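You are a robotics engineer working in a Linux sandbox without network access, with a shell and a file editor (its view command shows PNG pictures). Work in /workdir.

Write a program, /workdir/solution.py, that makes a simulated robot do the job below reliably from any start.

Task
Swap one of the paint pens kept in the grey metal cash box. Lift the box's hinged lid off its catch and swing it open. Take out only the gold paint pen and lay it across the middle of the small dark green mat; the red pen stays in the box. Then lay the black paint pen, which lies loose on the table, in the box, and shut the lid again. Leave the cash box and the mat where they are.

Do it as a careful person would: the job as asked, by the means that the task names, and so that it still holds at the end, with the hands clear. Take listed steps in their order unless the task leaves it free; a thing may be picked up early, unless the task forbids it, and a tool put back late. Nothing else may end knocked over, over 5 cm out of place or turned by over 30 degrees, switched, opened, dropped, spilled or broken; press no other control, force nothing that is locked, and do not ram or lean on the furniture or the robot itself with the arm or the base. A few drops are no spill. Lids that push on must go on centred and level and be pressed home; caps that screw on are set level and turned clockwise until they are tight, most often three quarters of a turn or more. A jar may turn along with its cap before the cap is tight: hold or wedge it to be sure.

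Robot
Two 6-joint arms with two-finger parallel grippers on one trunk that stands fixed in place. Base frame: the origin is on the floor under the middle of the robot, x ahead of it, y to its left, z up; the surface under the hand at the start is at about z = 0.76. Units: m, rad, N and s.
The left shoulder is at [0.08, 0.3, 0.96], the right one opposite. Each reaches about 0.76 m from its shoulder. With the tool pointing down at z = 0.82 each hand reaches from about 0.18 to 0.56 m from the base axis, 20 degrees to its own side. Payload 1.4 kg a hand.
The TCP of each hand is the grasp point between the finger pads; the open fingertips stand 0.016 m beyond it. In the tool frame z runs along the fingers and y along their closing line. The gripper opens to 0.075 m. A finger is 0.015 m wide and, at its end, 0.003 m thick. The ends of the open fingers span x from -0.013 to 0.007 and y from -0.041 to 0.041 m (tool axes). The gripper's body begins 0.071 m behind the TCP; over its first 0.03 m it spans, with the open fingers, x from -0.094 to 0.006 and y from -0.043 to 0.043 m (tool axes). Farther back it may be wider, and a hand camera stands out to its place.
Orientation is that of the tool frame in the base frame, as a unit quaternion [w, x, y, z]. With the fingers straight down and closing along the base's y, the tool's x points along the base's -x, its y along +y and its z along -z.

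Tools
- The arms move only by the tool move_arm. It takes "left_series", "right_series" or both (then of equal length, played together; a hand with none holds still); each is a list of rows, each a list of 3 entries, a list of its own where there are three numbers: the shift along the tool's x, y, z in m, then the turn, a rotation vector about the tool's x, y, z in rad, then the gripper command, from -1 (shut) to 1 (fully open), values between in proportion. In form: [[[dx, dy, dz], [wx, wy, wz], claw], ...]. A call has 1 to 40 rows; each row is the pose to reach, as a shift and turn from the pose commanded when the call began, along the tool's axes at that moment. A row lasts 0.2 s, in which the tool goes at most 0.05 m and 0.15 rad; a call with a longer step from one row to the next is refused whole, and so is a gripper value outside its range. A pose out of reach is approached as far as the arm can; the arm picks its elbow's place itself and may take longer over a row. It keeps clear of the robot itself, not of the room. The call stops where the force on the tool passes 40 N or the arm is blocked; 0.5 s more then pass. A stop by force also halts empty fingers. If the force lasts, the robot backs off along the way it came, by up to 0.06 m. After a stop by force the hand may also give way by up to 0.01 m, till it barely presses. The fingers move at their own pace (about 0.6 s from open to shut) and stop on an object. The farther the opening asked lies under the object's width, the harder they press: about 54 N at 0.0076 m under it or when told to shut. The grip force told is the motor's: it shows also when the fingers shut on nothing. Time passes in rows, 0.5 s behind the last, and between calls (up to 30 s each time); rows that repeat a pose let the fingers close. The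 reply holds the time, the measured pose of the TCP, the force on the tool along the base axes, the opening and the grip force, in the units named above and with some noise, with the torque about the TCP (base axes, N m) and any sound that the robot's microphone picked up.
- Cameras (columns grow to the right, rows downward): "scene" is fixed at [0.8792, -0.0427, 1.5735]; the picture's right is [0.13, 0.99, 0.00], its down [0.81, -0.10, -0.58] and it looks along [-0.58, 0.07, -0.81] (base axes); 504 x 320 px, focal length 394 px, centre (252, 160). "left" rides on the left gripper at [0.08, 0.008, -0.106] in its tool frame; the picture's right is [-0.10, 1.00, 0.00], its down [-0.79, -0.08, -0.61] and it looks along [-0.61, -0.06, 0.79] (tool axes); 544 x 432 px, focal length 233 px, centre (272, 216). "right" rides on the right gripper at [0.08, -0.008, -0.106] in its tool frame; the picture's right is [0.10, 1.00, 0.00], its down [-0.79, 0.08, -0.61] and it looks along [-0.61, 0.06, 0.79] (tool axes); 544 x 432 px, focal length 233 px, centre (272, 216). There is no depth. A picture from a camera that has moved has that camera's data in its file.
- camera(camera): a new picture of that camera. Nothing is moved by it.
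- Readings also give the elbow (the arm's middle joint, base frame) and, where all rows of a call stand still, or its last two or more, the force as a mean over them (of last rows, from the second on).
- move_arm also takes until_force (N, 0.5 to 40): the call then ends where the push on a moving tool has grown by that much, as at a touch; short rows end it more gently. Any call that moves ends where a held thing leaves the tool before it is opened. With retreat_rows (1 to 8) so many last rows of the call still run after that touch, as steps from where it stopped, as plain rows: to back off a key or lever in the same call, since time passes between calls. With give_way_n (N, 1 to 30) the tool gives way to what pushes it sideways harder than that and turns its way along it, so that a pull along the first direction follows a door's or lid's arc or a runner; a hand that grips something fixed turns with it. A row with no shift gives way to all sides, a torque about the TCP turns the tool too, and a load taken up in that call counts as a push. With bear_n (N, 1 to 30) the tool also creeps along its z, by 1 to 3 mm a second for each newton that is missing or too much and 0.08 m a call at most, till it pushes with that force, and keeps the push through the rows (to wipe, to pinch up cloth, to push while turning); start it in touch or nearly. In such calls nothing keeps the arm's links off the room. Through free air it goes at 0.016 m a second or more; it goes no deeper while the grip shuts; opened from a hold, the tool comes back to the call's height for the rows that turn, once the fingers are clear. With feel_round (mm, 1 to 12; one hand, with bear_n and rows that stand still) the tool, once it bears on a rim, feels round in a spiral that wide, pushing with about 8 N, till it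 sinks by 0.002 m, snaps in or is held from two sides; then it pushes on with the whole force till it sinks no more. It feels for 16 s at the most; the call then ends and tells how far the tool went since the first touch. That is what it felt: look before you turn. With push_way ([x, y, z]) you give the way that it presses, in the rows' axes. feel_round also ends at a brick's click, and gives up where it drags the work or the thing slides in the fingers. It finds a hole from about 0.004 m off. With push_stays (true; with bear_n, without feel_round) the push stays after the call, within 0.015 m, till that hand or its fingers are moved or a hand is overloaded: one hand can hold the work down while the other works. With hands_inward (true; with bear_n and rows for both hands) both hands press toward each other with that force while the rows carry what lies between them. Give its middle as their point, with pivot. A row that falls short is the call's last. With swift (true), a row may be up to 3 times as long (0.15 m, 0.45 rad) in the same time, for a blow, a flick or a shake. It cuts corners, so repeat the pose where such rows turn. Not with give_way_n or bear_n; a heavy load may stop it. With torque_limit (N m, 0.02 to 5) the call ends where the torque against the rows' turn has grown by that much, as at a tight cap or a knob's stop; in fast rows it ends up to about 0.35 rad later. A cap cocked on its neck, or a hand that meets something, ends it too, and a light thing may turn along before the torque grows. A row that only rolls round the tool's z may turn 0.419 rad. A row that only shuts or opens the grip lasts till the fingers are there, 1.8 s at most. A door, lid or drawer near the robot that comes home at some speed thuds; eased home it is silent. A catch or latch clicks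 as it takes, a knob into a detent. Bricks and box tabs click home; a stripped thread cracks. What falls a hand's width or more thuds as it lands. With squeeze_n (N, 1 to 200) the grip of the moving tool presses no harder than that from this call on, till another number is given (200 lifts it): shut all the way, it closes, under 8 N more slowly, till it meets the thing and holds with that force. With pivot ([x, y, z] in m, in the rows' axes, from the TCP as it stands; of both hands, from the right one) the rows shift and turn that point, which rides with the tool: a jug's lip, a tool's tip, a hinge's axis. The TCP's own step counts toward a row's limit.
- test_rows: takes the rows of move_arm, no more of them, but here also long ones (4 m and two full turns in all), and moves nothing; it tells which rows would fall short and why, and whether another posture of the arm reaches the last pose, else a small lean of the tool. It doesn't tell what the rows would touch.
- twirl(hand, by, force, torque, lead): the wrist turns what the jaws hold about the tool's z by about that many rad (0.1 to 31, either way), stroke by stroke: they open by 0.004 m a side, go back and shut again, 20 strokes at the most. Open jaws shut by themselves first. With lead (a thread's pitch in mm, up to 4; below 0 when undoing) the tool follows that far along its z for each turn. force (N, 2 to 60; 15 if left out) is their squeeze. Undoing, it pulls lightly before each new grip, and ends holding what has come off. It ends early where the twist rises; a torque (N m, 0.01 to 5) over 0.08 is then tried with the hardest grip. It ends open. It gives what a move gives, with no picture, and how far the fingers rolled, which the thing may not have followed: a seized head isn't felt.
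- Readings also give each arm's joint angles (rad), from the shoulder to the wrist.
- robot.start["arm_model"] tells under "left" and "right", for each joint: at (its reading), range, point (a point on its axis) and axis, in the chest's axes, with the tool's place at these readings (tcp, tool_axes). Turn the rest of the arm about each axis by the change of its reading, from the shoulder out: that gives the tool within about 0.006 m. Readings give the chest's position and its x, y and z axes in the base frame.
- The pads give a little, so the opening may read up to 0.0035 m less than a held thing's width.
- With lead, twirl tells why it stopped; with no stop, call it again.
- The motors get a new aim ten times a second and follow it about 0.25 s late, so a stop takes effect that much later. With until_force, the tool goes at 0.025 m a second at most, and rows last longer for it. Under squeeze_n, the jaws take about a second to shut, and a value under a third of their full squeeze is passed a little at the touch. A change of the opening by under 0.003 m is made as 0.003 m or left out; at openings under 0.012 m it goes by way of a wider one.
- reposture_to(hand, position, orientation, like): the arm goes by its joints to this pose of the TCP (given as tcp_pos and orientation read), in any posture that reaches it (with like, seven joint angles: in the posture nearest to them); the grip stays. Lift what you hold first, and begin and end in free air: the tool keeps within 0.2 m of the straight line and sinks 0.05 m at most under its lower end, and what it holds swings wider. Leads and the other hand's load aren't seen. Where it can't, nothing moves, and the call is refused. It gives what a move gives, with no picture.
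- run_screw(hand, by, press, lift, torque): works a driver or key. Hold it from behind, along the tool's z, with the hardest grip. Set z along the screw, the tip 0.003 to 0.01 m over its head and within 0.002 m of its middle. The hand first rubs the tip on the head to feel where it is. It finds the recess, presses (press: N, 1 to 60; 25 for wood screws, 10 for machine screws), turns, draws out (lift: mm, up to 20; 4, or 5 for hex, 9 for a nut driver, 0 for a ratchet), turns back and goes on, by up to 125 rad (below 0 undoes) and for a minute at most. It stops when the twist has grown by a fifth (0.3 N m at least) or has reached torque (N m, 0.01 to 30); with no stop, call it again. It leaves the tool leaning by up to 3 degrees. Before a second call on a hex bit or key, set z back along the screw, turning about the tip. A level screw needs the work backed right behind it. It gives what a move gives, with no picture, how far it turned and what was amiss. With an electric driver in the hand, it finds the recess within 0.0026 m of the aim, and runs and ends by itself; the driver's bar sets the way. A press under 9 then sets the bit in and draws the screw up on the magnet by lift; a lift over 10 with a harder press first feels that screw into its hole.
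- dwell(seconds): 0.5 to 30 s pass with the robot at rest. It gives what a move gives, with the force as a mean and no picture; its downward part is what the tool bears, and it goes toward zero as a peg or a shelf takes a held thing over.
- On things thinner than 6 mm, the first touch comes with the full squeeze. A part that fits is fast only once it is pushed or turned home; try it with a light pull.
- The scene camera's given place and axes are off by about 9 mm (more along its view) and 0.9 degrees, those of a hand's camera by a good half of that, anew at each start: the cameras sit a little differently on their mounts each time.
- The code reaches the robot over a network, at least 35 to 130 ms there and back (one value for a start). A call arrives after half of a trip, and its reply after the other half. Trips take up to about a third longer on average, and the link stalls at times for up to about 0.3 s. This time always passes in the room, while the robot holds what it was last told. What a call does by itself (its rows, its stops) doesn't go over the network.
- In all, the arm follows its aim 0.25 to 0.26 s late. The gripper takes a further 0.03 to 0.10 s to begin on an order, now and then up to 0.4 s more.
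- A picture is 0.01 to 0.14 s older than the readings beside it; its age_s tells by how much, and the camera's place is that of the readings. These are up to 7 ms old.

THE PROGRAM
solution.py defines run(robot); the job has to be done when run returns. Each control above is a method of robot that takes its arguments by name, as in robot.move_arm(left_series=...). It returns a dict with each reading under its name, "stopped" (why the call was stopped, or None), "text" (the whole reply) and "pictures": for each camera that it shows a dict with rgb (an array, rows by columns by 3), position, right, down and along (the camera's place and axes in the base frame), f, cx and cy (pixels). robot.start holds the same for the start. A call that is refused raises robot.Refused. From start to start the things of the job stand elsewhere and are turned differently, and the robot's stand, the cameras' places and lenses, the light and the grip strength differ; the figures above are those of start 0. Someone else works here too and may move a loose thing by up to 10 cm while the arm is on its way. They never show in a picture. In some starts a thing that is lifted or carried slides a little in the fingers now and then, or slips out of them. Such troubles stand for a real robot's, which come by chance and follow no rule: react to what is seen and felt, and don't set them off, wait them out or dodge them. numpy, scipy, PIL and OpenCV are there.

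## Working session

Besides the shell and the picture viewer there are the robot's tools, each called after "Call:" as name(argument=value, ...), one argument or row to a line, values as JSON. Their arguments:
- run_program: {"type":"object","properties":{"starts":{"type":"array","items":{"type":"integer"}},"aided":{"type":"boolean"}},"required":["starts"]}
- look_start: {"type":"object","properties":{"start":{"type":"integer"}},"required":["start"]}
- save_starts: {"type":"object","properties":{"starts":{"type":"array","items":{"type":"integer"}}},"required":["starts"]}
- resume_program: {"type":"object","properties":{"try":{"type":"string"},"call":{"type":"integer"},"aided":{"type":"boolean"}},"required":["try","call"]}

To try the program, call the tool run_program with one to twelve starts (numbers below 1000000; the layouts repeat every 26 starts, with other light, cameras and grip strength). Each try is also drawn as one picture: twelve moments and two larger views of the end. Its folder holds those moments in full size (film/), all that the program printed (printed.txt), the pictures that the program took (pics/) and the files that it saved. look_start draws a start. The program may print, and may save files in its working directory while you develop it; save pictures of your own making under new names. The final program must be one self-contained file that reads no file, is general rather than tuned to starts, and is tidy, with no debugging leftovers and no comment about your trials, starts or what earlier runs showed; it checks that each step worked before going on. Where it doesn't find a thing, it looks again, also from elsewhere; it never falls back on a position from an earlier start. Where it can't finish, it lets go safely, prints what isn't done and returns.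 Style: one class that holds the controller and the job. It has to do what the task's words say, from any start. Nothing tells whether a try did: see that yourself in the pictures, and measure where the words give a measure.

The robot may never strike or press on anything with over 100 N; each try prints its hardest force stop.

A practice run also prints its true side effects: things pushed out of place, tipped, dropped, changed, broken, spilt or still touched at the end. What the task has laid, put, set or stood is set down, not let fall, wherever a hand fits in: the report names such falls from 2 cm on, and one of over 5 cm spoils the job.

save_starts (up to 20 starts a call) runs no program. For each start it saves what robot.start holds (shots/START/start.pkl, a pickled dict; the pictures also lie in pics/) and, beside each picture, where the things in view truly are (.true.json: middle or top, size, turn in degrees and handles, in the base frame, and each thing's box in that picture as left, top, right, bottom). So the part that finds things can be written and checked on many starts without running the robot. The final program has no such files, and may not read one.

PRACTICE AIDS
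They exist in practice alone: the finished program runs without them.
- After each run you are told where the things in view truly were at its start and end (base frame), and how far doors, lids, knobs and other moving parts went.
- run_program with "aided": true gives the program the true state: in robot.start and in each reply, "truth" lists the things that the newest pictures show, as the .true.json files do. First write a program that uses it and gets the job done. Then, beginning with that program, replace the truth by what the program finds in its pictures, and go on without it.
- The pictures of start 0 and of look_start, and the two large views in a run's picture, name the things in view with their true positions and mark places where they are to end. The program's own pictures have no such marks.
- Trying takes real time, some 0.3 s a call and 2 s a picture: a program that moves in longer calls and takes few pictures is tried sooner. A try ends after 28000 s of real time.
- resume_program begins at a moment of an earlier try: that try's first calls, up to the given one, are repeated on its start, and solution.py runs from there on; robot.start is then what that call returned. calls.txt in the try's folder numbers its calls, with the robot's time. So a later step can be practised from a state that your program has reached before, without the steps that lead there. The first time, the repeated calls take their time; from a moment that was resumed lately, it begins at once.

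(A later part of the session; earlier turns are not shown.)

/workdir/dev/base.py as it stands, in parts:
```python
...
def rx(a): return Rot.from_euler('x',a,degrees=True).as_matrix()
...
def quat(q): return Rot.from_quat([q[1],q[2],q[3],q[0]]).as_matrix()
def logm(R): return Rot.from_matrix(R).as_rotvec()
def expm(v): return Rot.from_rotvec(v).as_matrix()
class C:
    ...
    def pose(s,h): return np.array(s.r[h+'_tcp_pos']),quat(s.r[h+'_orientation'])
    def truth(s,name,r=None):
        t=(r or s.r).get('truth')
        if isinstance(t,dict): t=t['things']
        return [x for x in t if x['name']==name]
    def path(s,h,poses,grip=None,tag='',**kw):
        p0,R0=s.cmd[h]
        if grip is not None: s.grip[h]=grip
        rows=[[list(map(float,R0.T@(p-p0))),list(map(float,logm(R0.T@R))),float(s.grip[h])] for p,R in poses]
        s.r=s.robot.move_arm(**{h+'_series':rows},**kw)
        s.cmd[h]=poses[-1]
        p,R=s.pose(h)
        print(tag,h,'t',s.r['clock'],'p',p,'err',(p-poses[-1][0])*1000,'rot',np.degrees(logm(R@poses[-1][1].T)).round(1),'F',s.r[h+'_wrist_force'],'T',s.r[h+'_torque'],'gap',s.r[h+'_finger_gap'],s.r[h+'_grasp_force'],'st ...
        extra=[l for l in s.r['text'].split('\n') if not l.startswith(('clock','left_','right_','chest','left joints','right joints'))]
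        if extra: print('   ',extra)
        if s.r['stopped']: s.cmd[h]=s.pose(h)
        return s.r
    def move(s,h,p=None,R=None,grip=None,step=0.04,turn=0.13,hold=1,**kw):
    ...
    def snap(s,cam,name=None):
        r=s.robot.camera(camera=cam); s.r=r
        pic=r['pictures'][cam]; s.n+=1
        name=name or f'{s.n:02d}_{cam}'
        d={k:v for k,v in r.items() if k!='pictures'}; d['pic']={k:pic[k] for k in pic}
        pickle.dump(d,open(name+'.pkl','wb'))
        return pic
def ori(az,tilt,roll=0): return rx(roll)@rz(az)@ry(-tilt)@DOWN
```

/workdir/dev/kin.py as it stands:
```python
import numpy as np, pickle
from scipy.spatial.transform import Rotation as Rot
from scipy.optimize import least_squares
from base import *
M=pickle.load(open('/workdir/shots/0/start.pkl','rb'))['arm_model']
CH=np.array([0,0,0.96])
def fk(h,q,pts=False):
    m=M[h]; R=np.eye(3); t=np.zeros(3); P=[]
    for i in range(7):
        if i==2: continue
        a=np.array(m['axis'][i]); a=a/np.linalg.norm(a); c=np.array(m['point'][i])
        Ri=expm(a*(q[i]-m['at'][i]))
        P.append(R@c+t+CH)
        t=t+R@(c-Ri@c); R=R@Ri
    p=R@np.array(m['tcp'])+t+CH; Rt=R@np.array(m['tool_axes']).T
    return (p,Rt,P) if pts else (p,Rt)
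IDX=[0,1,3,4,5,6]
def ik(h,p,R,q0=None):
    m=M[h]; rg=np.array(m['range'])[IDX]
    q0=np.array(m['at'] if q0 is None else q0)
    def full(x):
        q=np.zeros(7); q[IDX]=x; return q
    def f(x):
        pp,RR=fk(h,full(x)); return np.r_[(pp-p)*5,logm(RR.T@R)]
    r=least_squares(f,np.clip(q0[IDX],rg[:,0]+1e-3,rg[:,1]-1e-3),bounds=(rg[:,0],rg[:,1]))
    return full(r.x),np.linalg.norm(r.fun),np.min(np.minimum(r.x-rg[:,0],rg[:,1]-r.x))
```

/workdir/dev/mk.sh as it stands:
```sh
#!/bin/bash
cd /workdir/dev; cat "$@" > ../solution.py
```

```bash
cd /workdir/dev; python3 - <<'E'
s=open('base.py').read()
s=s.replace("""        print(tag,h,'t',s.r['clock'],'p',p,'err',(p-poses[-1][0])*1000,'rot',np.degrees(logm(R@poses[-1][1].T)).round(1),'F',s.r[h+'_wrist_force'],'T',s.r[h+'_torque'],'gap',s.r[h+'_finger_gap'],s.r[h+'_grasp_force'],'stop',s.r['stopped'],)""","XX")
import re
i=s.index("        print(tag,h"); j=s.index("\n",i)
s=s[:i]+"""        t=''
        if 'truth' in s.r:
            l=s.truth('cash box lid'); b=s.truth('cash box')
            t=f"lid {l[0]['now'] if l else '?'} box {(b[0]['centre'],b[0]['yaw'],b[0]['tilt']) if b else '?'}"
        if tag: print(tag,h[0],'p',p,'e',((p-poses[-1][0])*1000).round(1),'r',np.degrees(logm(R@poses[-1][1].T)).round(1),'F',s.r[h+'_wrist_force'],'g',s.r[h+'_finger_gap'],s.r[h+'_grasp_force'],(s.r['stopped'] or '')[:30],t)"""+s[j:]
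open('base.py','w').write(s)
E
cat > e3.py <<'E'
def run(robot):
    c=C(robot)
    b=np.array(c.truth('cash box')[0]['centre'])
    h='left'
    R=ori(0,25,10)
    c.move(h,[0.36,0.3,0.92],grip=-0.2)
    c.move(h,[b[0],b[1],0.90],R); c.snap(h)
    for z in np.arange(0.87,0.845,-0.005):
        c.move(h,[b[0],b[1],z],tag='down')
    c.snap(h)
    p,_=c.pose(h)
    c.move(h,p,tag='relax')
    c.move(h,grip=-1,hold=4,tag='shut'); c.snap(h)
    piv=np.array([b[0],b[1]+0.086,0.814])
    p0,R0=c.cmd[h]
    for th in [3,6,9,12,15,20,25,30,40,50,60,70,80,90,100]:
        c.move(h,piv+rx(-th)@(p0-piv),rx(-th)@R0,tag=f'th{th}',step=0.01,turn=0.06)
        if th in(15,60,100): c.snap('scene')
    c.snap(h)
    c.move(h,grip=-0.2,hold=4,tag='open')
    p,R=c.cmd[h]
    c.move(h,p-0.04*R[:,2],tag='back'); c.snap('scene')
    h='right'
    c.move(h,[0.36,-0.3,0.92])
    c.move(h,[b[0]-0.05,b[1]-0.03,0.92],ori(20,15)); c.snap(h)
    c.move(h,[b[0]-0.04,b[1]-0.02,0.85],ori(0,20)); c.snap(h); c.snap('scene')
E
./mk.sh base.py e3.py
```

```text
Traceback (most recent call last):
  File "<stdin>", line 4, in <module>
ValueError: substring not found
```

Call:
run_program(
  starts=[10],
  aided=true,
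)

```text
start 10: the program crashed; ended at 9 s after 10 calls; force stops 0; side effects: cash box lid is still touched; picture: runs/006_start10/film.png
truly, at the start (base frame, m): cash box lid middle [0.47, 0.048, 0.836], turned to -0.0 degrees (shut 0.0, open 105.0); small craft mat middle [0.414, -0.207, 0.761], turned -32.0 degrees; paint pen middle [0.336, -0.13, 0.766], turned -90.0 degrees; paint pen cap middle [0.283, -0.131, 0.766], turned -90.0 degrees; tape backing middle [0.574, -0.186, 0.76], its own corners [[0.61, -0.166, 0.76], [0.536, -0.17, 0.76], [0.538, -0.206, 0.76], [0.613, -0.202, 0.76]], 100% lying open; tape backing middle [0.627, -0.293, 0.76], its own corners [[0.63, -0.266, 0.76], [0.603, -0.28, 0.76], [0.624, -0.319, 0.76], [0.651, -0.305, 0.76]], 100% lying open; 50 dollar hang tag middle [0.402, 0.537, 0.76], turned -177.0 degrees; 35 dollar hang tag middle [0.345, 0.537, 0.76], turned 180.0 degrees; cash box middle [0.47, 0.05, 0.786], turned 0.0 degrees; packed bath pouf middle [0.646, 0.467, 0.815], turned -86.0 degrees; fern gift bow middle [0.653, 0.441, 0.986], turned -88.0 degrees; fern gift bag middle [0.686, 0.451, 0.861]; bottle cap middle [0.694, 0.484, 0.914], turned -83.0 degrees; shower gel bottle middle [0.694, 0.484, 0.837], turned -83.0 degrees; cellophane sleeve middle [0.724, -0.212, 0.76], its own corners [[0.84, -0.197, 0.76], [0.672, -0.108, 0.76], [0.608, -0.227, 0.76], [0.776, -0.316, 0.76]], 100% lying open; tape roll middle [0.661, -0.08, 0.769], turned -90.0 degrees
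truly, at the end (base frame, m): cash box lid middle [0.47, 0.048, 0.836], turned to -0.0 degrees (shut 0.0, open 105.0); small craft mat middle [0.414, -0.207, 0.761], turned -32.0 degrees; paint pen middle [0.336, -0.13, 0.766], turned -90.0 degrees; cash box middle [0.47, 0.05, 0.786], turned 0.0 degrees; paint pen cap middle [0.283, -0.131, 0.766], turned -90.0 degrees; tape backing middle [0.574, -0.186, 0.76], its own corners [[0.61, -0.166, 0.76], [0.536, -0.17, 0.76], [0.538, -0.206, 0.76], [0.613, -0.202, 0.76]], 100% lying open; tape roll middle [0.661, -0.08, 0.769], turned -90.0 degrees; tape backing middle [0.627, -0.293, 0.76], its own corners [[0.63, -0.266, 0.76], [0.603, -0.28, 0.76], [0.624, -0.319, 0.76], [0.651, -0.305, 0.76]], 100% lying open; cellophane sleeve middle [0.724, -0.212, 0.76], its own corners [[0.84, -0.197, 0.76], [0.672, -0.108, 0.76], [0.608, -0.227, 0.76], [0.776, -0.316, 0.76]], 100% lying open; leaflet middle [0.726, -0.196, 0.761], its own corners [[0.816, -0.177, 0.76], [0.678, -0.118, 0.76], [0.637, -0.215, 0.76], [0.774, -0.274, 0.76]], 100% lying open; leaflet middle [0.728, -0.2, 0.762], its own corners [[0.819, -0.189, 0.761], [0.687, -0.118, 0.761], [0.637, -0.211, 0.761], [0.769, -0.282, 0.761]], 100% lying open; paper scrap middle [0.633, -0.552, 0.761], its own corners [[0.679, -0.516, 0.76], [0.574, -0.55, 0.76], [0.586, -0.588, 0.76], [0.691, -0.554, 0.76]], 100% lying open; packed bath pouf middle [0.869, -0.064, 0.814], turned -93.0 degrees; soap box middle [0.665, -0.606, 0.79], turned -164.0 degrees; body mist bottle middle [0.7, 0.409, 0.855], turned -85.0 degrees; packed bath pouf middle [0.805, 0.328, 0.815], turned -80.0 degrees
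truly, parts that move: cash box lid turns from 0 (shut) to 105 (open) degrees: -0 at the start, -0 to -0 on the way, -0 at the end
 left t 1.1 p [0.3633 0.2996 0.9187] err [ 3.3 -0.4 -1.3] rot [ 0.1 -0.2 -0. ] F [3.4, 0.8, 0.5] T [0.08, -0.03, 0.02] gap 0.0295 0.1 stop None
 left t 3.3 p [0.4695 0.0491 0.9034] err [-0.5 -0.9  3.4] rot [-0.7 -0.  -0.2] F [0.8, -0.9, 0.8] T [-0.04, 0.08, 0.01] gap 0.0295 0.1 stop None
down left t 4.3 p [0.4708 0.0487 0.876 ] err [ 0.8 -1.3  6. ] rot [-0.8 -0.2 -0.1] F [0.8, -1.0, 1.5] T [0.0, 0.08, -0.01] gap 0.0295 0.0 stop None
down left t 5.3 p [0.4704 0.0485 0.8719] err [ 0.4 -1.5  6.9] rot [-0.8 -0.2 -0.1] F [-0.2, 0.8, 0.6] T [-0.02, 0.05, -0.03] gap 0.0295 0.1 stop None
down left t 6.2 p [0.4705 0.0483 0.8663] err [ 0.5 -1.7  6.3] rot [-0.8 -0.2 -0.1] F [1.1, -0.4, 2.0] T [0.0, 0.09, -0.04] gap 0.0295 0.0 stop None
down left t 7.2 p [0.4707 0.0482 0.8614] err [ 0.7 -1.8  6.4] rot [-0.8 -0.2 -0.1] F [-0.1, 0.2, 1.7] T [-0.03, 0.09, -0.01] gap 0.0295 0.0 stop None
down left t 8.2 p [0.4708 0.0481 0.8612] err [ 0.8 -1.9 11.2] rot [-0.8 -0.2 -0.1] F [1.6, -2.8, 3.7] T [-0.12, 0.1, -0.08] gap 0.0295 0.0 stop None
down left t 9.1 p [0.4708 0.0485 0.8606] err [ 0.8 -1.5 15.6] rot [-0.8 -0.5 -0.1] F [3.2, -2.2, 6.6] T [-0.16, 0.1, -0.02] gap 0.0293 0.0 stop None
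Traceback (most recent call last):
  File "solution.py", line 62, in run
    p,_=c.pose(h)
        ~~~~~~^^^
  File "solution.py", line 17, in pose
    def pose(s,h): return np.array(s.r[h+'_tcp_pos']),quat(s.r[h+'_orientation'])
                                   ~~~^^^^^^^^^^^^^^
KeyError: 'left_tcp_pos'
```

```bash
cd /workdir/dev; python3 - <<'E'
s=open('base.py').read()
i=s.index("        print(tag,h"); j=s.index("\n",i)
s=s[:i]+"""        t=''
        if 'truth' in s.r:
            l=s.truth('cash box lid'); b=s.truth('cash box')
            t=f"lid {l[0]['now'] if l else '?'} box {(b[0]['centre'],b[0]['yaw'],b[0]['tilt']) if b else '?'}"
        if tag: print(tag,h[0],'p',p,'e',((p-poses[-1][0])*1000).round(1),'r',np.degrees(logm(R@poses[-1][1].T)).round(1),'F',s.r[h+'_wrist_force'],'g',s.r[h+'_finger_gap'],s.r[h+'_grasp_force'],(s.r['stopped'] or '')[:30],t)"""+s[j:]
s=s.replace("r=s.robot.camera(camera=cam); s.r=r","r=s.robot.camera(camera=cam); r={**s.r,**r}; s.r=r")
open('base.py','w').write(s)
import pickle
print(pickle.load(open('../runs/006_start10/01_left.pkl','rb')).keys())
E
./mk.sh base.py e3.py; python3 -m py_compile ../solution.py
```

```text
dict_keys(['stopped', 'text', 'taken', 'truth', 'pic'])
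```

Call:
run_program(
  starts=[10],
  aided=true,
)

```text
start 10: the program ran to its end; ended at 38 s after 41 calls; force stops 0; side effects: cash box lid is still touched; picture: runs/007_start10/film.png
truly, at the start (base frame, m): cash box lid middle [0.47, 0.048, 0.836], turned to -0.0 degrees (shut 0.0, open 105.0); small craft mat middle [0.414, -0.207, 0.761], turned -32.0 degrees; paint pen middle [0.336, -0.13, 0.766], turned -90.0 degrees; paint pen cap middle [0.283, -0.131, 0.766], turned -90.0 degrees; tape backing middle [0.574, -0.186, 0.76], its own corners [[0.61, -0.166, 0.76], [0.536, -0.17, 0.76], [0.538, -0.206, 0.76], [0.613, -0.202, 0.76]], 100% lying open; tape backing middle [0.627, -0.293, 0.76], its own corners [[0.63, -0.266, 0.76], [0.603, -0.28, 0.76], [0.624, -0.319, 0.76], [0.651, -0.305, 0.76]], 100% lying open; 50 dollar hang tag middle [0.402, 0.537, 0.76], turned -177.0 degrees; 35 dollar hang tag middle [0.345, 0.537, 0.76], turned 180.0 degrees; cash box middle [0.47, 0.05, 0.786], turned 0.0 degrees; packed bath pouf middle [0.646, 0.467, 0.815], turned -86.0 degrees; fern gift bow middle [0.653, 0.441, 0.986], turned -88.0 degrees; fern gift bag middle [0.686, 0.451, 0.861]; bottle cap middle [0.694, 0.484, 0.914], turned -83.0 degrees; shower gel bottle middle [0.694, 0.484, 0.837], turned -83.0 degrees; cellophane sleeve middle [0.724, -0.212, 0.76], its own corners [[0.84, -0.197, 0.76], [0.672, -0.108, 0.76], [0.608, -0.227, 0.76], [0.776, -0.316, 0.76]], 100% lying open; tape roll middle [0.661, -0.08, 0.769], turned -90.0 degrees
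truly, at the end (base frame, m): cash box lid middle [0.454, 0.078, 0.836], turned to -0.0 degrees (shut 0.0, open 105.0); small craft mat middle [0.414, -0.207, 0.761], turned -32.0 degrees; paint pen middle [0.336, -0.13, 0.766], turned -90.0 degrees; cash box middle [0.454, 0.08, 0.786], turned -5.0 degrees; paint pen cap middle [0.283, -0.131, 0.766], turned -90.0 degrees; tape roll middle [0.661, -0.08, 0.769], turned -90.0 degrees; tape backing middle [0.574, -0.186, 0.76], its own corners [[0.61, -0.166, 0.76], [0.536, -0.17, 0.76], [0.538, -0.206, 0.76], [0.613, -0.202, 0.76]], 100% lying open; 25 dollar price card middle [0.7, -0.023, 0.761], its own corners [[0.693, 0.027, 0.76], [0.66, -0.055, 0.76], [0.707, -0.074, 0.76], [0.741, 0.008, 0.76]], 100% lying open; 35 dollar price card middle [0.705, -0.028, 0.762], its own corners [[0.693, 0.021, 0.761], [0.669, -0.064, 0.761], [0.718, -0.078, 0.76], [0.742, 0.007, 0.761]], 100% lying open; 50 dollar price card middle [0.71, -0.034, 0.762], its own corners [[0.694, 0.015, 0.762], [0.676, -0.072, 0.761], [0.726, -0.082, 0.76], [0.744, 0.005, 0.761]], 100% lying open; clear cap middle [0.7, 0.409, 0.934], turned -85.0 degrees; body mist bottle middle [0.7, 0.409, 0.855], turned -85.0 degrees; packed bath pouf middle [0.646, 0.467, 0.815], turned -86.0 degrees; curling ribbon coil middle [0.732, 0.088, 0.772]; curling ribbon middle [0.735, 0.085, 0.763]; fern gift bag middle [0.686, 0.451, 0.861]
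truly, parts that move: cash box lid turns from 0 (shut) to 105 (open) degrees: -0 at the start, -0 to -0 on the way, -0 at the end
0.0, 0)
th6 l p [0.4708 0.0518 0.863 ] e [-0.3 -2.  -6.7] r [0.5 0.3 0.4] F [3.1, -3.9, -1.0] g 0.0075 56.7  lid -0.0 box ([0.47, 0.05, 0.786], 0.0, 0)
th9 l p [0.4707 0.0529 0.8635] e [ -0.4  -3.9 -10.4] r [0.  0.8 0.6] F [5.9, -3.7, -1.5] g 0.0075 57.1  lid -0.0 box ([0.47, 0.05, 0.786], 0.0, 0)
th12 l p [0.4696 0.0556 0.8637] e [ -1.5  -4.4 -14.3] r [0.1 1.  0.5] F [5.8, -5.6, -2.4] g 0.0075 57.2  lid 0.0 box ([0.469, 0.052, 0.786], -1.0, 0)
th15 l p [0.4663 0.0617 0.8642] e [ -4.8  -1.8 -17.7] r [ 1.   1.8 -0.1] F [5.7, -5.7, -3.5] g 0.0075 56.9  lid 0.0 box ([0.465, 0.058, 0.786], -2.0, 0)
th20 l p [0.4612 0.0721 0.8645] e [ -9.9   2.4 -23.4] r [ 2.2  3.  -0.1] F [5.8, -3.7, -4.9] g 0.0073 56.9  lid 0.0 box ([0.46, 0.068, 0.787], -4.0, 0)
th25 l p [0.4574 0.0823 0.8649] e [-13.7   5.9 -28.5] r [ 3.   4.1 -0.2] F [5.9, -3.9, -5.8] g 0.0073 57.2  lid 0.0 box ([0.456, 0.078, 0.787], -5.0, 0)
th30 l p [0.4738 0.0815 0.9015] e [ 2.7 -2.   3.2] r [ 0.2 -0.7 -0.3] F [0.3, 0.5, 0.1] g 0.0 44.3 stopped in row 3 (left hand):  lid -0.0 box ([0.454, 0.08, 0.786], -5.0, 0)
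    ['stopped in row 3 (left hand): the held thing left the tool; the commanded pose is now the measured one']
th40 l p [0.4708 0.0986 0.9014] e [-0.3 -0.4 -4.8] r [ 0.8  0.4 -0.1] F [4.5, -2.2, 0.8] g 0.0 43.6  lid -0.0 box ([0.454, 0.08, 0.786], -5.0, 0)
th50 l p [0.4713 0.116  0.9069] e [ 0.2  0.5 -4.3] r [0.7 0.4 0.1] F [4.4, -0.3, 0.7] g 0.0 44.1  lid -0.0 box ([0.454, 0.08, 0.786], -5.0, 0)
th60 l p [0.4721 0.1322 0.9128] e [ 1.  -0.5 -0.5] r [ 0.6 -0.1 -0. ] F [2.1, -0.4, 1.4] g 0.0 43.3  lid -0.0 box ([0.454, 0.08, 0.786], -5.0, 0)
th70 l p [0.4728 0.1499 0.9167] e [ 1.7 -0.1  4.4] r [ 0.6 -0.4  0. ] F [-0.5, -0.3, 1.8] g 0.0 43.9  lid -0.0 box ([0.454, 0.08, 0.786], -5.0, 0)
th80 l p [0.4734 0.1668 0.9124] e [ 2.3 -0.1  4. ] r [ 0.4 -0.8  0.3] F [0.4, 1.0, 1.4] g 0.0 44.2  lid -0.0 box ([0.454, 0.08, 0.786], -5.0, 0)
th90 l p [0.474  0.1822 0.9057] e [ 2.9 -0.6  4.1] r [ 0.4 -0.8  0.1] F [0.7, 0.2, 1.7] g 0.0 43.5  lid -0.0 box ([0.454, 0.08, 0.786], -5.0, 0)
th100 l p [0.4713 0.1959 0.8948] e [ 0.2 -1.4  2.7] r [0.1 0.1 0.4] F [-2.5, -1.5, 3.1] g 0.0 44.1  lid -0.0 box ([0.454, 0.08, 0.786], -5.0, 0)
open l p [0.4717 0.1961 0.8955] e [ 0.6 -1.2  3.4] r [ 0.3 -0.1  0.1] F [-2.4, -1.1, 1.9] g 0.0299 0.1  lid -0.0 box ([0.454, 0.08, 0.786], -5.0, 0)
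back l p [0.4569 0.2341 0.8927] e [2.7 0.5 0.6] r [0.2 0.2 0.1] F [1.4, 0.4, 0.5] g 0.0299 0.0  lid -0.0 box ([0.454, 0.08, 0.786], -5.0, 0)
```

```bash
cd /workdir/dev; python3 - <<'E'
s=open('base.py').read()
s=s.replace("        s.cmd[h]=poses[-1]\n","        s.cmd[h]=poses[-1]\n        s.log.append((h,tag,poses[-1],{k:v for k,v in s.r.items() if k not in('pictures',)})); pickle.dump(s.log,open('log.pkl','wb'))\n")
s=s.replace("s.n=0\n","s.n=0; s.log=[]\n")
open('base.py','w').write(s)
E
cat > e4.py <<'E'
def run(robot):
    c=C(robot)
    b=np.array(c.truth('cash box')[0]['centre'])
    rng=np.random.default_rng(0)
    for h,sg in(('left',1),('right',-1)):
        c.move(h,[0.36,0.3*sg,0.92],grip=-1)
        for k in range(25):
            p=np.array([0.38,0.3*sg,0.90])+rng.uniform(-1,1,3)*[0.07,0.1,0.03]
            c.move(h,p,ori(rng.uniform(-30,30),rng.uniform(5,40),rng.uniform(-20,20)),hold=2)
        for p,R in(([0.40,0.3*sg,0.80],ori(0,10)),([0.52,0.3*sg,0.80],ori(0,25))):
            p=np.array(p)
            c.move(h,p+[0,0,0.05],R); c.move(h,p,R)
            c.move(h,p-[0,0,0.03],hold=2)
            c.move(h,p-[0,0,0.045],hold=2)
            for k in range(8):
                c.move(h,p-[0,0,0.045]+rng.uniform(-1,1,3)*0.008,expm(rng.uniform(-1,1,3)*0.05)@R,hold=2)
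            c.move(h,p+[0,0,0.08],R)
E
./mk.sh base.py e4.py; python3 -m py_compile ../solution.py
```

```text
(no output)
```

Call:
run_program(
  starts=[10],
  aided=true,
)

```text
start 10: the program ran to its end; ended at 163 s after 104 calls; force stops 0; side effects: none; picture: runs/008_start10/film.png
truly, at the start (base frame, m): cash box lid middle [0.47, 0.048, 0.836], turned to -0.0 degrees (shut 0.0, open 105.0); small craft mat middle [0.414, -0.207, 0.761], turned -32.0 degrees; paint pen middle [0.336, -0.13, 0.766], turned -90.0 degrees; paint pen cap middle [0.283, -0.131, 0.766], turned -90.0 degrees; tape backing middle [0.574, -0.186, 0.76], its own corners [[0.61, -0.166, 0.76], [0.536, -0.17, 0.76], [0.538, -0.206, 0.76], [0.613, -0.202, 0.76]], 100% lying open; tape backing middle [0.627, -0.293, 0.76], its own corners [[0.63, -0.266, 0.76], [0.603, -0.28, 0.76], [0.624, -0.319, 0.76], [0.651, -0.305, 0.76]], 100% lying open; 50 dollar hang tag middle [0.402, 0.537, 0.76], turned -177.0 degrees; 35 dollar hang tag middle [0.345, 0.537, 0.76], turned 180.0 degrees; cash box middle [0.47, 0.05, 0.786], turned 0.0 degrees; packed bath pouf middle [0.646, 0.467, 0.815], turned -86.0 degrees; fern gift bow middle [0.653, 0.441, 0.986], turned -88.0 degrees; fern gift bag middle [0.686, 0.451, 0.861]; bottle cap middle [0.694, 0.484, 0.914], turned -83.0 degrees; shower gel bottle middle [0.694, 0.484, 0.837], turned -83.0 degrees; cellophane sleeve middle [0.724, -0.212, 0.76], its own corners [[0.84, -0.197, 0.76], [0.672, -0.108, 0.76], [0.608, -0.227, 0.76], [0.776, -0.316, 0.76]], 100% lying open; tape roll middle [0.661, -0.08, 0.769], turned -90.0 degrees
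truly, at the end (base frame, m): cash box lid middle [0.47, 0.048, 0.836], turned to -0.0 degrees (shut 0.0, open 105.0); small craft mat middle [0.414, -0.207, 0.761], turned -32.0 degrees; paint pen middle [0.336, -0.13, 0.766], turned -90.0 degrees; tape backing middle [0.627, -0.293, 0.76], its own corners [[0.63, -0.266, 0.76], [0.603, -0.28, 0.76], [0.624, -0.319, 0.76], [0.651, -0.305, 0.76]], 100% lying open; tape backing middle [0.574, -0.186, 0.76], its own corners [[0.61, -0.166, 0.76], [0.536, -0.17, 0.76], [0.538, -0.206, 0.76], [0.613, -0.202, 0.76]], 100% lying open; ribbon offcut middle [0.64, -0.417, 0.762]; packed bath pouf middle [0.646, 0.467, 0.815], turned -86.0 degrees; fern gift bag middle [0.686, 0.451, 0.861]; fern gift bow middle [0.653, 0.441, 0.986], turned -88.0 degrees; cellophane sleeve middle [0.724, -0.212, 0.76], its own corners [[0.84, -0.197, 0.76], [0.672, -0.108, 0.76], [0.608, -0.227, 0.76], [0.776, -0.316, 0.76]], 100% lying open; bottle cap middle [0.694, 0.484, 0.914], turned -83.0 degrees; leaflet middle [0.728, -0.2, 0.762], its own corners [[0.819, -0.189, 0.761], [0.687, -0.118, 0.761], [0.637, -0.211, 0.761], [0.769, -0.282, 0.761]], 100% lying open; shower gel bottle middle [0.694, 0.484, 0.837], turned -83.0 degrees; leaflet middle [0.726, -0.196, 0.761], its own corners [[0.816, -0.177, 0.76], [0.678, -0.118, 0.76], [0.637, -0.215, 0.76], [0.774, -0.274, 0.76]], 100% lying open; cash box middle [0.47, 0.05, 0.786], turned 0.0 degrees; tape roll middle [0.661, -0.08, 0.769], turned -90.0 degrees
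truly, parts that move: cash box lid turns from 0 (shut) to 105 (open) degrees: -0 at the start, -0 to -0 on the way, -0 at the end
```

```bash
cd /workdir/dev; cat >> kin.py <<'E'
def jac(h,q):
    p,R=fk(h,q); J=np.zeros((6,6))
    for k,i in enumerate(IDX):
        d=np.array(q,float); d[i]+=1e-5; pp,RR=fk(h,d)
        J[:,k]=np.r_[pp-p,logm(RR@R.T)]/1e-5
    return J
E
cat > fitk.py <<'E'
from kin import *
L=pickle.load(open('../runs/008_start10/log.pkl','rb'))
for hand in('left','right'):
    D=[];T=[];E=[]
    for h,tag,(p,R),r in L:
        if h!=hand: continue
        q=np.array(r[h+'_joint angles']); pm,Rm=np.array(r[h+'_tcp_pos']),quat(r[h+'_orientation'])
        pf,Rf=fk(h,q); E.append(np.r_[(pf-pm)*1000,np.degrees(logm(Rf@Rm.T))])
        q1,_,_=ik(h,pm,Rm,q); qc,e,_=ik(h,p,R,q)
        if e>1e-4: continue
        D.append((qc-q1)[IDX]); T.append(jac(h,q).T@np.r_[r[h+'_wrist_force'],r[h+'_torque']])
    D=np.array(D);T=np.array(T)
    print(hand,'fk err',np.abs(E).max(0))
    for j in range(6):
        k=np.polyfit(D[:,j],T[:,j],1); print(j,k,'res',np.std(T[:,j]-np.polyval(k,D[:,j])).round(3),'free dq(mrad)',np.percentile(D[:26,j],[0,10,50,90,100]).round(4)*1000,'tau',np.percentile(T[:26,j],[0,10,90,100]).round(2), 'max',D[:,j].min().round(3),D[:,j].max().round(3))
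E
python3 fitk.py
```

```text
left fk err [0.6609 0.7843 0.7436 0.1346 0.17   0.1137]
0 [-46.0212  -0.0437] res 0.235 free dq(mrad) [-6.7 -5.4 -1.7  1.8  3.4] tau [-0.51 -0.4   0.33  0.5 ] max -0.01 0.008
1 [-71.8602   0.1257] res 0.896 free dq(mrad) [-14.4 -11.5   4.2  10.3  13.5] tau [-0.84 -0.4   0.64  0.71] max -0.014 0.063
2 [-94.3416   0.1448] res 0.616 free dq(mrad) [-18.4 -13.   -3.9   9.6  15.1] tau [-1.37 -1.06  1.41  1.65] max -0.018 0.034
3 [-4.8165  0.2658] res 0.662 free dq(mrad) [-15.7 -10.3  -0.8  13.1  13.8] tau [-1.01 -0.63  0.91  0.96] max -0.114 0.014
4 [-4.3548 -0.0013] res 0.13 free dq(mrad) [-10.9  -8.2   0.7   8.1   8.6] tau [-0.2  -0.11  0.17  0.22] max -0.038 0.014
5 [-5.6701 -0.0104] res 0.049 free dq(mrad) [-12.4 -10.1  -2.7   6.    9.6] tau [-0.15 -0.09  0.08  0.09] max -0.012 0.017
right fk err [0.7914 0.6592 0.637  0.1358 0.1914 0.1602]
0 [-32.7233  -0.0334] res 0.252 free dq(mrad) [-6.8 -6.1 -0.7  2.6  3.8] tau [-0.47 -0.31  0.35  0.6 ] max -0.013 0.005
1 [-66.8914  -0.0693] res 0.854 free dq(mrad) [-11.8  -8.6  -2.1  12.5  15.8] tau [-0.67 -0.45  0.52  0.77] max -0.012 0.064
2 [-92.2993   0.1429] res 0.717 free dq(mrad) [-12.8 -11.2   2.2   7.8  11.8] tau [-1.46 -1.24  1.56  2.29] max -0.013 0.035
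3 [-5.071   0.1302] res 0.767 free dq(mrad) [-12.6  -7.6   0.5   7.7  11.8] tau [-1.   -0.86  1.06  1.41] max -0.106 0.012
4 [-8.7931 -0.0325] res 0.103 free dq(mrad) [-14.1 -10.9   2.5   8.3   8.9] tau [-0.25 -0.21  0.09  0.17] max -0.02 0.022
5 [-5.9219  0.0036] res 0.057 free dq(mrad) [-13.2 -10.5  -0.8   6.7   9.2] tau [-0.12 -0.06  0.14  0.15] max -0.02 0.012
```

```bash
cd /workdir/dev; cat > fitk.py <<'E'
from kin import *
L=pickle.load(open('../runs/008_start10/log.pkl','rb'))
D=[];J=[];W=[]
for h,tag,(p,R),r in L:
    q=np.array(r[h+'_joint angles']); pm,Rm=np.array(r[h+'_tcp_pos']),quat(r[h+'_orientation'])
    q1,_,_=ik(h,pm,Rm,q); qc,e,_=ik(h,p,R,q)
    if e>1e-4: continue
    D.append((qc-q1)[IDX]); J.append(jac(h,q)); W.append(np.r_[r[h+'_wrist_force'],r[h+'_torque']])
D=np.array(D);J=np.array(J);W=np.array(W)
def pred(x):
    K=x[:6]; out=[]
    for d,j in zip(D,J):
        out.append(-np.linalg.solve(j@j.T+np.diag([x[6]**2]*3+[x[7]**2]*3),j@(K*d)))
    return np.array(out)
for x0 in([80,80,80,10,10,10,0.01,0.01],[80,80,80,10,10,10,0.01,1]):
    r=least_squares(lambda x:((pred(x)-W)*[1,1,1,10,10,10]).ravel(),x0,loss='soft_l1')
    print(r.x,np.std(pred(r.x)-W,0))
for i in list(range(3,9))+list(range(27,34))+list(range(41,47)): print(i,(D[i]*1000).round(0),W[i],pred(r.x)[i].round(1))
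E
python3 fitk.py
```

```text
[-25.8716  62.36    51.7141  20.8369  -1.6382   6.012   -0.0024  43.843 ] [2.2046 1.0536 1.6064 0.0536 0.066  0.045 ]
[ 59.2224  89.9897 196.7836  71.5805  41.7338  75.1381   0.2081   4.1321] [1.7242 0.7036 1.1108 0.044  0.055  0.0314]
3 [ -3.   6.  -7.  -4.   1. -11.] [-3.4   1.6  -0.4  -0.03  0.05 -0.01] [-2.8  0.1  0.3 -0.  -0.   0. ]
4 [-4. -6.  6.  4. -6. -6.] [ 1.1  -0.6   0.9   0.    0.04  0.03] [ 2.2 -0.5 -0.4  0.   0.   0. ]
5 [  2.   5. -12.  10.   2.   6.] [-3.3   1.8  -2.   -0.05 -0.02 -0.05] [-2.3  0.5 -1.3 -0.  -0.  -0. ]
6 [ -7.  10.   6.  -8. -11. -10.] [-0.7  -0.4   2.    0.03  0.07  0.04] [ 0.2 -0.5  2.5  0.   0.   0. ]
7 [  1.  -9. -14.  14.  -5.  -3.] [ 0.2  -0.1  -2.3   0.04 -0.04  0.02] [-1.1 -0.1 -4.   0.  -0.   0. ]
8 [  2.  13. -18.  12.   9.   7.] [-3.3   0.8  -1.   -0.07 -0.03 -0.03] [-4.   0.5 -0.7 -0.  -0.1 -0. ]
27 [ 5. 13.  2. -5. -2. -3.] [1.3  0.5  1.6  0.01 0.06 0.07] [-0.3  0.5  2.6 -0.  -0.   0. ]
28 [  4.  14.   2. -10.  -4.  -2.] [-1.1   0.2   4.   -0.03 -0.1   0.04] [-0.7  0.5  3.2  0.   0.   0. ]
29 [  3.  52.  15. -63.  -4.  -2.] [-4.5  -0.2  14.1   0.   -0.09  0.02] [-2.6  0.4 13.4  0.   0.1  0. ]
30 [  7.  63.  34. -77.  -5.  16.] [-0.8   1.1  19.    0.01  0.06 -0.04] [ 0.9  1.2 16.3  0.   0.1 -0.1]
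31 [  2.  43.   0. -59. -38.   2.] [-4.7   0.3  10.9   0.14 -0.01  0.04] [-5.9  1.6 11.5  0.1  0.1 -0. ]
32 [-10.  35.  22. -62.   1.   0.] [ 0.7  -3.   10.7   0.07  0.13 -0.03] [-0.1 -1.  10.3  0.   0.1 -0. ]
33 [  6.  63.   6. -82.   5.  -7.] [-6.9   0.1  14.9  -0.06 -0.04  0.09] [-6.9  0.2 16.7 -0.   0.1  0. ]
41 [ -4.  10.   6. -13.  -0.  -6.] [-0.8  -0.3   0.3   0.01  0.07  0.01] [-0.1 -0.5  2.2 -0.   0.   0. ]
42 [ -5.  40.  14. -47.  -3.  -6.] [-3.9  -0.5   8.6  -0.03  0.04  0.01] [-2.3 -0.5  8.4 -0.   0.1  0. ]
43 [ -6.  59.  -5. -62.  -5. -10.] [-9.6  -0.6  11.    0.06 -0.08  0.05] [-10.   -0.6  12.4   0.    0.1   0. ]
44 [ -5.  24.  12. -34.   2.   5.] [ 1.6   0.1   5.4   0.    0.12 -0.04] [-1.  -0.4  5.3  0.   0.1 -0. ]
45 [  3.  54.  14. -43.  14. -12.] [-2.   -0.4  12.8  -0.05  0.05  0.01] [-2.8 -0.2 10.4 -0.   0.1  0. ]
46 [ -1.  36.  -9. -27.   8. -11.] [-6.9   0.5   7.   -0.06 -0.07  0.02] [-6.7 -0.4  7.  -0.   0.   0. ]
```

```bash
cd /workdir/dev; cat >> fitk.py <<'E'
print()
T=np.einsum('nij,ni->nj',J,W); m=W[:,2]>4.5
for j in range(6):
    k=np.polyfit(T[m,j],D[m,j],1); k0=(T[m,j]@D[m,j])/(T[m,j]@T[m,j]); print(j,1/k[0],k[1],1/k0,np.std(D[m,j]-np.polyval(k,T[m,j])),np.std(T[m,j]))
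import matplotlib; matplotlib.use('Agg'); import matplotlib.pyplot as pl
f,a=pl.subplots(2,3,figsize=(12,6))
for j in range(6): a.flat[j].plot(D[m,j],-T[m,j],'r.',D[~m,j],-T[~m,j],'b.'); a.flat[j].grid()
pl.savefig('../pics/v.png',dpi=80)
E
python3 fitk.py | tail -7
```

```text
0 -87.02311442605578 -0.0009456978604514927 -84.20976941104546 0.0034724499957397557 0.3491544937184955
1 -158.70513453119636 0.023410927153814712 -79.31907658542337 0.009384985050384258 1.073567421963701
2 -121.08435188924942 0.004609712054436067 -99.3174833931509 0.005666708044485224 1.2612111076872605
3 -182.45481186363506 -0.0486923697664953 -26.81665007900983 0.02679793324462674 0.7258755393111767
4 -25.303111351283693 -0.0030693078880316108 -25.344190921822936 0.009359556239026947 0.16592192715981008
5 -10.411860957840528 -0.0006854202028198663 -10.383743004475955 0.004706696512250606 0.07123766759958508Traceback (most recent call last):
  File "/workdir/dev/fitk.py", line 23, in <module>
    import matplotlib; matplotlib.use('Agg'); import matplotlib.pyplot as pl
    ^^^^^^^^^^^^^^^^^
ModuleNotFoundError: No module named 'matplotlib'
```

```bash
cd /workdir/dev; python3 - <<'E'
s=open('base.py').read()
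s=s.replace("    def truth(s","""    def fk(s,h,q):
        m=s.model[h]; R=np.eye(3); t=np.zeros(3); ax=[]
        for i in range(7):
            if i==2: continue
            a=np.array(m['axis'][i]); a=a/np.linalg.norm(a); c=np.array(m['point'][i])
            ax.append((R@a,R@c+t))
            Ri=expm(a*(q[i]-m['at'][i])); t=t+R@(c-Ri@c); R=R@Ri
        p=R@np.array(m['tcp'])+t
        J=np.array([np.r_[np.cross(a,p-c),a] for a,c in ax]).T
        return p+s.r['chest position'],R@np.array(m['tool_axes']).T,J
    def loaded(s,h,F,T=(0,0,0),q=None):
        q=np.array(s.r[h+'_joint angles'] if q is None else q); p,R,J=s.fk(h,q)
        q2=q.copy(); q2[[0,1,3,4,5,6]]+=J.T@np.r_[F,T]/[80,80,80,10,10,10]
        p2,R2,_=s.fk(h,q2)
        return p2-p,R2@R.T
    def truth(s""")
s=s.replace("s.n=0;","s.n=0; s.model=pickle.loads(pickle.dumps(robot.start.get('arm_model')));")
open('base.py','w').write(s)
E
cat > e5.py <<'E'
def run(robot):
    c=C(robot)
    b=np.array(c.truth('cash box')[0]['centre'])
    h='left'
    R=ori(0,20,0)
    c.move(h,[0.36,0.3,0.92],grip=-0.2)
    c.move(h,[b[0],b[1],0.90],R)
    for z in (0.865,0.855,0.848):
        c.move(h,[b[0],b[1],z],tag='down')
    p,R=c.pose(h)
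    c.move(h,p-[0,0,0.003],R)
    c.move(h,grip=-1,hold=4,tag='shut'); c.snap(h); c.snap('scene')
    p0,R0=c.pose(h)
    for F in range(4,31,2):
        dp,dR=c.loaded(h,[0,0,F]); p,R=c.pose(h)
        r=c.move(h,[p0[0],p0[1],p[2]]+dp,dR@R0,tag=f'F{F}',step=0.01,turn=0.06)
        if r['stopped'] or c.pose(h)[0][2]>p0[2]+0.012: break
    c.snap('scene'); c.snap(h); c.move(h,tag='now')
E
./mk.sh base.py e5.py; python3 -m py_compile ../solution.py
```

```text
(no output)
```

Call:
run_program(
  starts=[10],
  aided=true,
)

```text
start 10: the program ran to its end; ended at 19 s after 20 calls; force stops 0; side effects: cash box lid is still touched; picture: runs/009_start10/film.png
truly, at the start (base frame, m): cash box lid middle [0.47, 0.048, 0.836], turned to -0.0 degrees (shut 0.0, open 105.0); small craft mat middle [0.414, -0.207, 0.761], turned -32.0 degrees; paint pen middle [0.336, -0.13, 0.766], turned -90.0 degrees; paint pen cap middle [0.283, -0.131, 0.766], turned -90.0 degrees; tape backing middle [0.574, -0.186, 0.76], its own corners [[0.61, -0.166, 0.76], [0.536, -0.17, 0.76], [0.538, -0.206, 0.76], [0.613, -0.202, 0.76]], 100% lying open; tape backing middle [0.627, -0.293, 0.76], its own corners [[0.63, -0.266, 0.76], [0.603, -0.28, 0.76], [0.624, -0.319, 0.76], [0.651, -0.305, 0.76]], 100% lying open; 50 dollar hang tag middle [0.402, 0.537, 0.76], turned -177.0 degrees; 35 dollar hang tag middle [0.345, 0.537, 0.76], turned 180.0 degrees; cash box middle [0.47, 0.05, 0.786], turned 0.0 degrees; packed bath pouf middle [0.646, 0.467, 0.815], turned -86.0 degrees; fern gift bow middle [0.653, 0.441, 0.986], turned -88.0 degrees; fern gift bag middle [0.686, 0.451, 0.861]; bottle cap middle [0.694, 0.484, 0.914], turned -83.0 degrees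; shower gel bottle middle [0.694, 0.484, 0.837], turned -83.0 degrees; cellophane sleeve middle [0.724, -0.212, 0.76], its own corners [[0.84, -0.197, 0.76], [0.672, -0.108, 0.76], [0.608, -0.227, 0.76], [0.776, -0.316, 0.76]], 100% lying open; tape roll middle [0.661, -0.08, 0.769], turned -90.0 degrees
truly, at the end (base frame, m): cash box lid middle [0.477, 0.042, 0.851], turned to 0.1 degrees (shut 0.0, open 105.0); small craft mat middle [0.414, -0.207, 0.761], turned -32.0 degrees; paint pen middle [0.336, -0.13, 0.766], turned -90.0 degrees; cash box middle [0.478, 0.043, 0.801], turned -3.0 degrees; paint pen middle [0.494, 0.042, 0.785], turned -93.0 degrees; paint pen cap middle [0.283, -0.131, 0.766], turned -90.0 degrees; tape backing middle [0.574, -0.186, 0.76], its own corners [[0.61, -0.166, 0.76], [0.536, -0.17, 0.76], [0.538, -0.206, 0.76], [0.613, -0.202, 0.76]], 100% lying open; tape roll middle [0.661, -0.08, 0.769], turned -90.0 degrees; tape backing middle [0.627, -0.293, 0.76], its own corners [[0.63, -0.266, 0.76], [0.603, -0.28, 0.76], [0.624, -0.319, 0.76], [0.651, -0.305, 0.76]], 100% lying open; ribbon offcut middle [0.64, -0.417, 0.762]; cellophane sleeve middle [0.724, -0.212, 0.76], its own corners [[0.84, -0.197, 0.76], [0.672, -0.108, 0.76], [0.608, -0.227, 0.76], [0.776, -0.316, 0.76]], 100% lying open; leaflet middle [0.726, -0.196, 0.761], its own corners [[0.816, -0.177, 0.76], [0.678, -0.118, 0.76], [0.637, -0.215, 0.76], [0.774, -0.274, 0.76]], 100% lying open; leaflet middle [0.728, -0.2, 0.762], its own corners [[0.819, -0.189, 0.761], [0.687, -0.118, 0.761], [0.637, -0.211, 0.761], [0.769, -0.282, 0.761]], 100% lying open; paper scrap middle [0.633, -0.552, 0.761], its own corners [[0.679, -0.516, 0.76], [0.574, -0.55, 0.76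], [0.586, -0.588, 0.76], [0.691, -0.554, 0.76]], 100% lying open; soap box middle [0.665, -0.606, 0.79], turned -164.0 degrees; body mist bottle middle [0.7, 0.409, 0.855], turned -85.0 degrees
truly, parts that move: cash box lid turns from 0 (shut) to 105 (open) degrees: -0 at the start, -0 to 0.1 on the way, 0.1 at the end
down l p [0.4709 0.0484 0.8709] e [ 0.9 -1.6  5.9] r [-0.8 -0.4 -0.1] F [1.5, -0.2, 1.3] g 0.0295 0.0  lid -0.0 box ([0.47, 0.05, 0.786], 0.0, 0)
down l p [0.4706 0.0485 0.862 ] e [ 0.6 -1.5  7. ] r [-0.8 -0.4 -0.1] F [1.0, 0.4, 1.6] g 0.0295 0.0  lid -0.0 box ([0.47, 0.05, 0.786], 0.0, 0)
down l p [0.4708 0.0484 0.8587] e [ 0.8 -1.6 10.7] r [-0.8 -0.4 -0.1] F [0.1, 0.6, 4.9] g 0.0295 0.1  lid -0.0 box ([0.47, 0.05, 0.786], 0.0, 0)
shut l p [0.4714 0.0494 0.8587] e [0.6 1.  3. ] r [ 0.1 -0.2  0.9] F [1.2, -1.2, 1.7] g 0.0077 56.9  lid -0.0 box ([0.471, 0.049, 0.786], -3.0, 0)
F4 l p [0.4719 0.0495 0.8597] e [ -8.2   5.  -14.6] r [1.4 2.5 0.4] F [-2.6, 2.2, -4.2] g 0.0077 57.1  lid 0.0 box ([0.471, 0.049, 0.787], -3.0, 0)
F6 l p [0.472  0.0493 0.8601] e [-12.3   7.2 -23.4] r [2.1 3.9 0.2] F [-1.5, 1.0, -6.3] g 0.0077 56.3  lid 0.0 box ([0.471, 0.049, 0.787], -3.0, 0)
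F8 l p [0.472  0.0493 0.8602] e [-16.4   9.5 -32. ] r [2.8 5.1 0.3] F [0.8, -0.1, -7.6] g 0.0077 56.8  lid 0.0 box ([0.471, 0.049, 0.787], -3.0, 0)
F10 l p [0.4722 0.0495 0.8604] e [-20.1  11.9 -40.2] r [3.4 6.4 0.2] F [-2.2, 1.7, -9.1] g 0.0077 57.2  lid 0.0 box ([0.471, 0.049, 0.787], -3.0, 0)
F12 l p [0.4722 0.0491 0.8613] e [-23.9  13.7 -48.2] r [4.2 7.7 0.2] F [-2.5, 3.1, -13.0] g 0.0077 57.2  lid 0.1 box ([0.47, 0.049, 0.787], -3.0, 0)
F14 l p [0.4725 0.0487 0.864 ] e [-27.3  15.3 -55.2] r [4.9 9.1 0.2] F [-3.4, 2.5, -12.9] g 0.0077 56.9  lid 0.1 box ([0.471, 0.049, 0.789], -3.0, 0)
F16 l p [0.4741 0.0475 0.8661] e [-28.8  15.8 -64.7] r [ 5.3 10.1  0.1] F [-0.7, 0.4, -14.3] g 0.0077 56.7  lid 0.1 box ([0.473, 0.047, 0.791], -3.0, 0)
F18 l p [0.4782 0.045  0.8765] e [-28.6  15.7 -67.1] r [ 5.5 10.5 -0. ] F [0.8, -0.2, -13.9] g 0.0077 57.6  lid 0.1 box ([0.478, 0.044, 0.801], -3.0, 2)
now l p [0.4782 0.0449 0.8767] e [-28.6  15.6 -66.9] r [ 5.5 10.5 -0. ] F [1.4, -1.8, -14.5] g 0.0077 57.4  lid 0.1 box ([0.478, 0.043, 0.801], -3.0, 2)
```

```bash
cd /workdir/dev; cat >> base.py <<'E'
def side(az,pitch,up=1):
    a,p=np.radians([az,pitch]); z=np.array([np.cos(a)*np.cos(p),np.sin(a)*np.cos(p),-np.sin(p)])
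    y=up*np.array([np.cos(a)*np.sin(p),np.sin(a)*np.sin(p),np.cos(p)])
    return np.array([np.cross(y,z),y,z]).T
E
python3 -c "
from kin import *
for b in([.47,.05],[.52,.15],[.57,.05],[.47,.15]):
  for az in(90,75):
    for p in(10,25):
      for up in(1,-1):
        q,e,m=ik('right',np.array([b[0],b[1]-0.1,0.812]),side(az,p,up),[0.3,1,0,1,0,1,0])
        if e<0.05: print(b,az,p,up,q.round(2),round(e,3),round(m,2),fk('right',q,True)[2][3].round(3))
"
```

```text
[0.47, 0.05] 90 10 1 [ 0.19  1.06  0.    1.64 -0.38  0.26  0.83] 0.0 0.22 [ 0.461 -0.224  0.892]
[0.47, 0.05] 90 10 -1 [ 0.24  0.95  0.    2.14 -1.    0.3  -2.06] 0.039 0.0 [ 0.359 -0.227  0.873]
[0.47, 0.05] 90 25 1 [0.22 0.97 0.   1.52 0.22 0.48 0.48] 0.0 0.45 [ 0.484 -0.207  0.95 ]
[0.47, 0.05] 75 10 1 [ 0.19  1.02  0.    1.94 -1.    0.49  1.23] 0.0 0.45 [ 0.403 -0.233  0.868]
[0.47, 0.05] 75 10 -1 [ 0.31  0.95  0.    2.29 -1.35  0.59 -1.84] 0.0 0.18 [ 0.318 -0.218  0.864]
[0.47, 0.05] 75 25 1 [ 0.22  0.85  0.    1.88 -0.37  0.64  0.89] 0.0 0.6 [ 0.422 -0.218  0.935]
[0.47, 0.05] 75 25 -1 [ 0.35  0.72  0.    2.29 -0.79  0.74 -2.06] 0.038 0.0 [ 0.329 -0.201  0.924]
[0.52, 0.15] 90 10 1 [ 0.35  1.3   0.    1.19 -0.44  0.39  1.13] 0.0 0.36 [ 0.502 -0.137  0.874]
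[0.52, 0.15] 90 10 -1 [ 0.42  1.08  0.    1.74 -0.84  0.45 -1.94] 0.0 0.12 [ 0.414 -0.141  0.87 ]
[0.52, 0.15] 90 25 1 [0.38 1.23 0.   1.03 0.22 0.57 0.75] 0.0 0.53 [ 0.521 -0.117  0.94 ]
[0.52, 0.15] 75 10 1 [ 0.37  1.19  0.    1.51 -0.84  0.66  1.34] 0.0 0.62 [ 0.454 -0.145  0.862]
[0.52, 0.15] 75 10 -1 [ 0.5   1.06  0.    1.89 -1.13  0.77 -1.75] 0.0 0.31 [ 0.372 -0.131  0.859]
[0.52, 0.15] 75 25 1 [ 0.39  1.06  0.    1.45 -0.29  0.77  1.07] 0.0 0.74 [ 0.469 -0.129  0.927]
[0.52, 0.15] 75 25 -1 [ 0.52  0.89  0.    1.86 -0.59  0.87 -1.97] 0.0 0.09 [ 0.385 -0.115  0.923]
[0.57, 0.05] 90 10 1 [0.15 1.42 0.   0.8  0.2  0.23 0.73] 0.0 0.2 [ 0.566 -0.221  0.897]
[0.57, 0.05] 90 25 1 [0.18 1.59 0.   0.24 0.95 0.47 0.4 ] 0.001 0.21 [ 0.588 -0.205  0.951]
[0.57, 0.05] 75 10 1 [ 0.16  1.23  0.    1.36 -0.61  0.45  1.2 ] 0.0 0.42 [ 0.503 -0.23   0.87 ]
[0.57, 0.05] 75 10 -1 [ 0.24  1.06  0.    1.84 -0.97  0.53 -1.88] 0.0 0.18 [ 0.418 -0.213  0.866]
[0.57, 0.05] 75 25 1 [0.18 1.13 0.   1.25 0.02 0.61 0.84] 0.0 0.58 [ 0.524 -0.216  0.937]
[0.47, 0.15] 90 10 1 [ 0.39  1.16  0.    1.53 -0.68  0.42  1.17] 0.0 0.39 [ 0.452 -0.139  0.872]
[0.47, 0.15] 90 10 -1 [ 0.47  1.01  0.    1.97 -1.04  0.5  -1.9 ] 0.0 0.16 [ 0.364 -0.145  0.868]
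[0.47, 0.15] 90 25 1 [ 0.41  1.04  0.    1.43 -0.04  0.59  0.8 ] 0.0 0.56 [ 0.47  -0.12   0.938]
[0.47, 0.15] 75 10 1 [ 0.41  1.09  0.    1.78 -1.03  0.7   1.36] 0.0 0.51 [ 0.405 -0.148  0.861]
[0.47, 0.15] 75 10 -1 [ 0.56  1.01  0.    2.1  -1.3   0.83 -1.73] 0.0 0.24 [ 0.324 -0.135  0.858]
[0.47, 0.15] 75 25 1 [ 0.44  0.93  0.    1.74 -0.47  0.8   1.1 ] 0.0 0.77 [ 0.419 -0.132  0.926]
[0.47, 0.15] 75 25 -1 [ 0.58  0.8   0.    2.08 -0.76  0.92 -1.93] 0.0 0.13 [ 0.336 -0.119  0.921]
```

```bash
cd /workdir/dev; cat > e6.py <<'E'
def run(robot):
    c=C(robot)
    b=np.array(c.truth('cash box')[0]['centre'])
    h='right'
    c.move(h,[0.40,-0.27,0.92],grip=-1)
    c.move(h,[b[0],b[1]-0.18,0.88],side(70,25),tag='a'); c.snap(h)
    c.move(h,[b[0],b[1]-0.15,0.82],side(75,15),tag='a'); c.snap(h); c.snap('scene')
    c.move(h,[b[0]+0.03,b[1]-0.125,0.812],side(75,15),tag='a'); c.snap(h)
    c.move(h,[b[0]+0.03,b[1]-0.125,0.812],side(45,15),tag='a'); c.snap(h)
    c.move(h,[b[0]+0.01,b[1]-0.125,0.812],side(75,15),grip=-0.3,hold=3,tag='a'); c.snap(h)
    c.move(h,[b[0]+0.07,b[1]-0.13,0.812],side(75,15),grip=1,hold=3,tag='a'); c.snap(h); c.snap('scene')
E
./mk.sh base.py e6.py; python3 -m py_compile ../solution.py
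```

```text
(no output)
```

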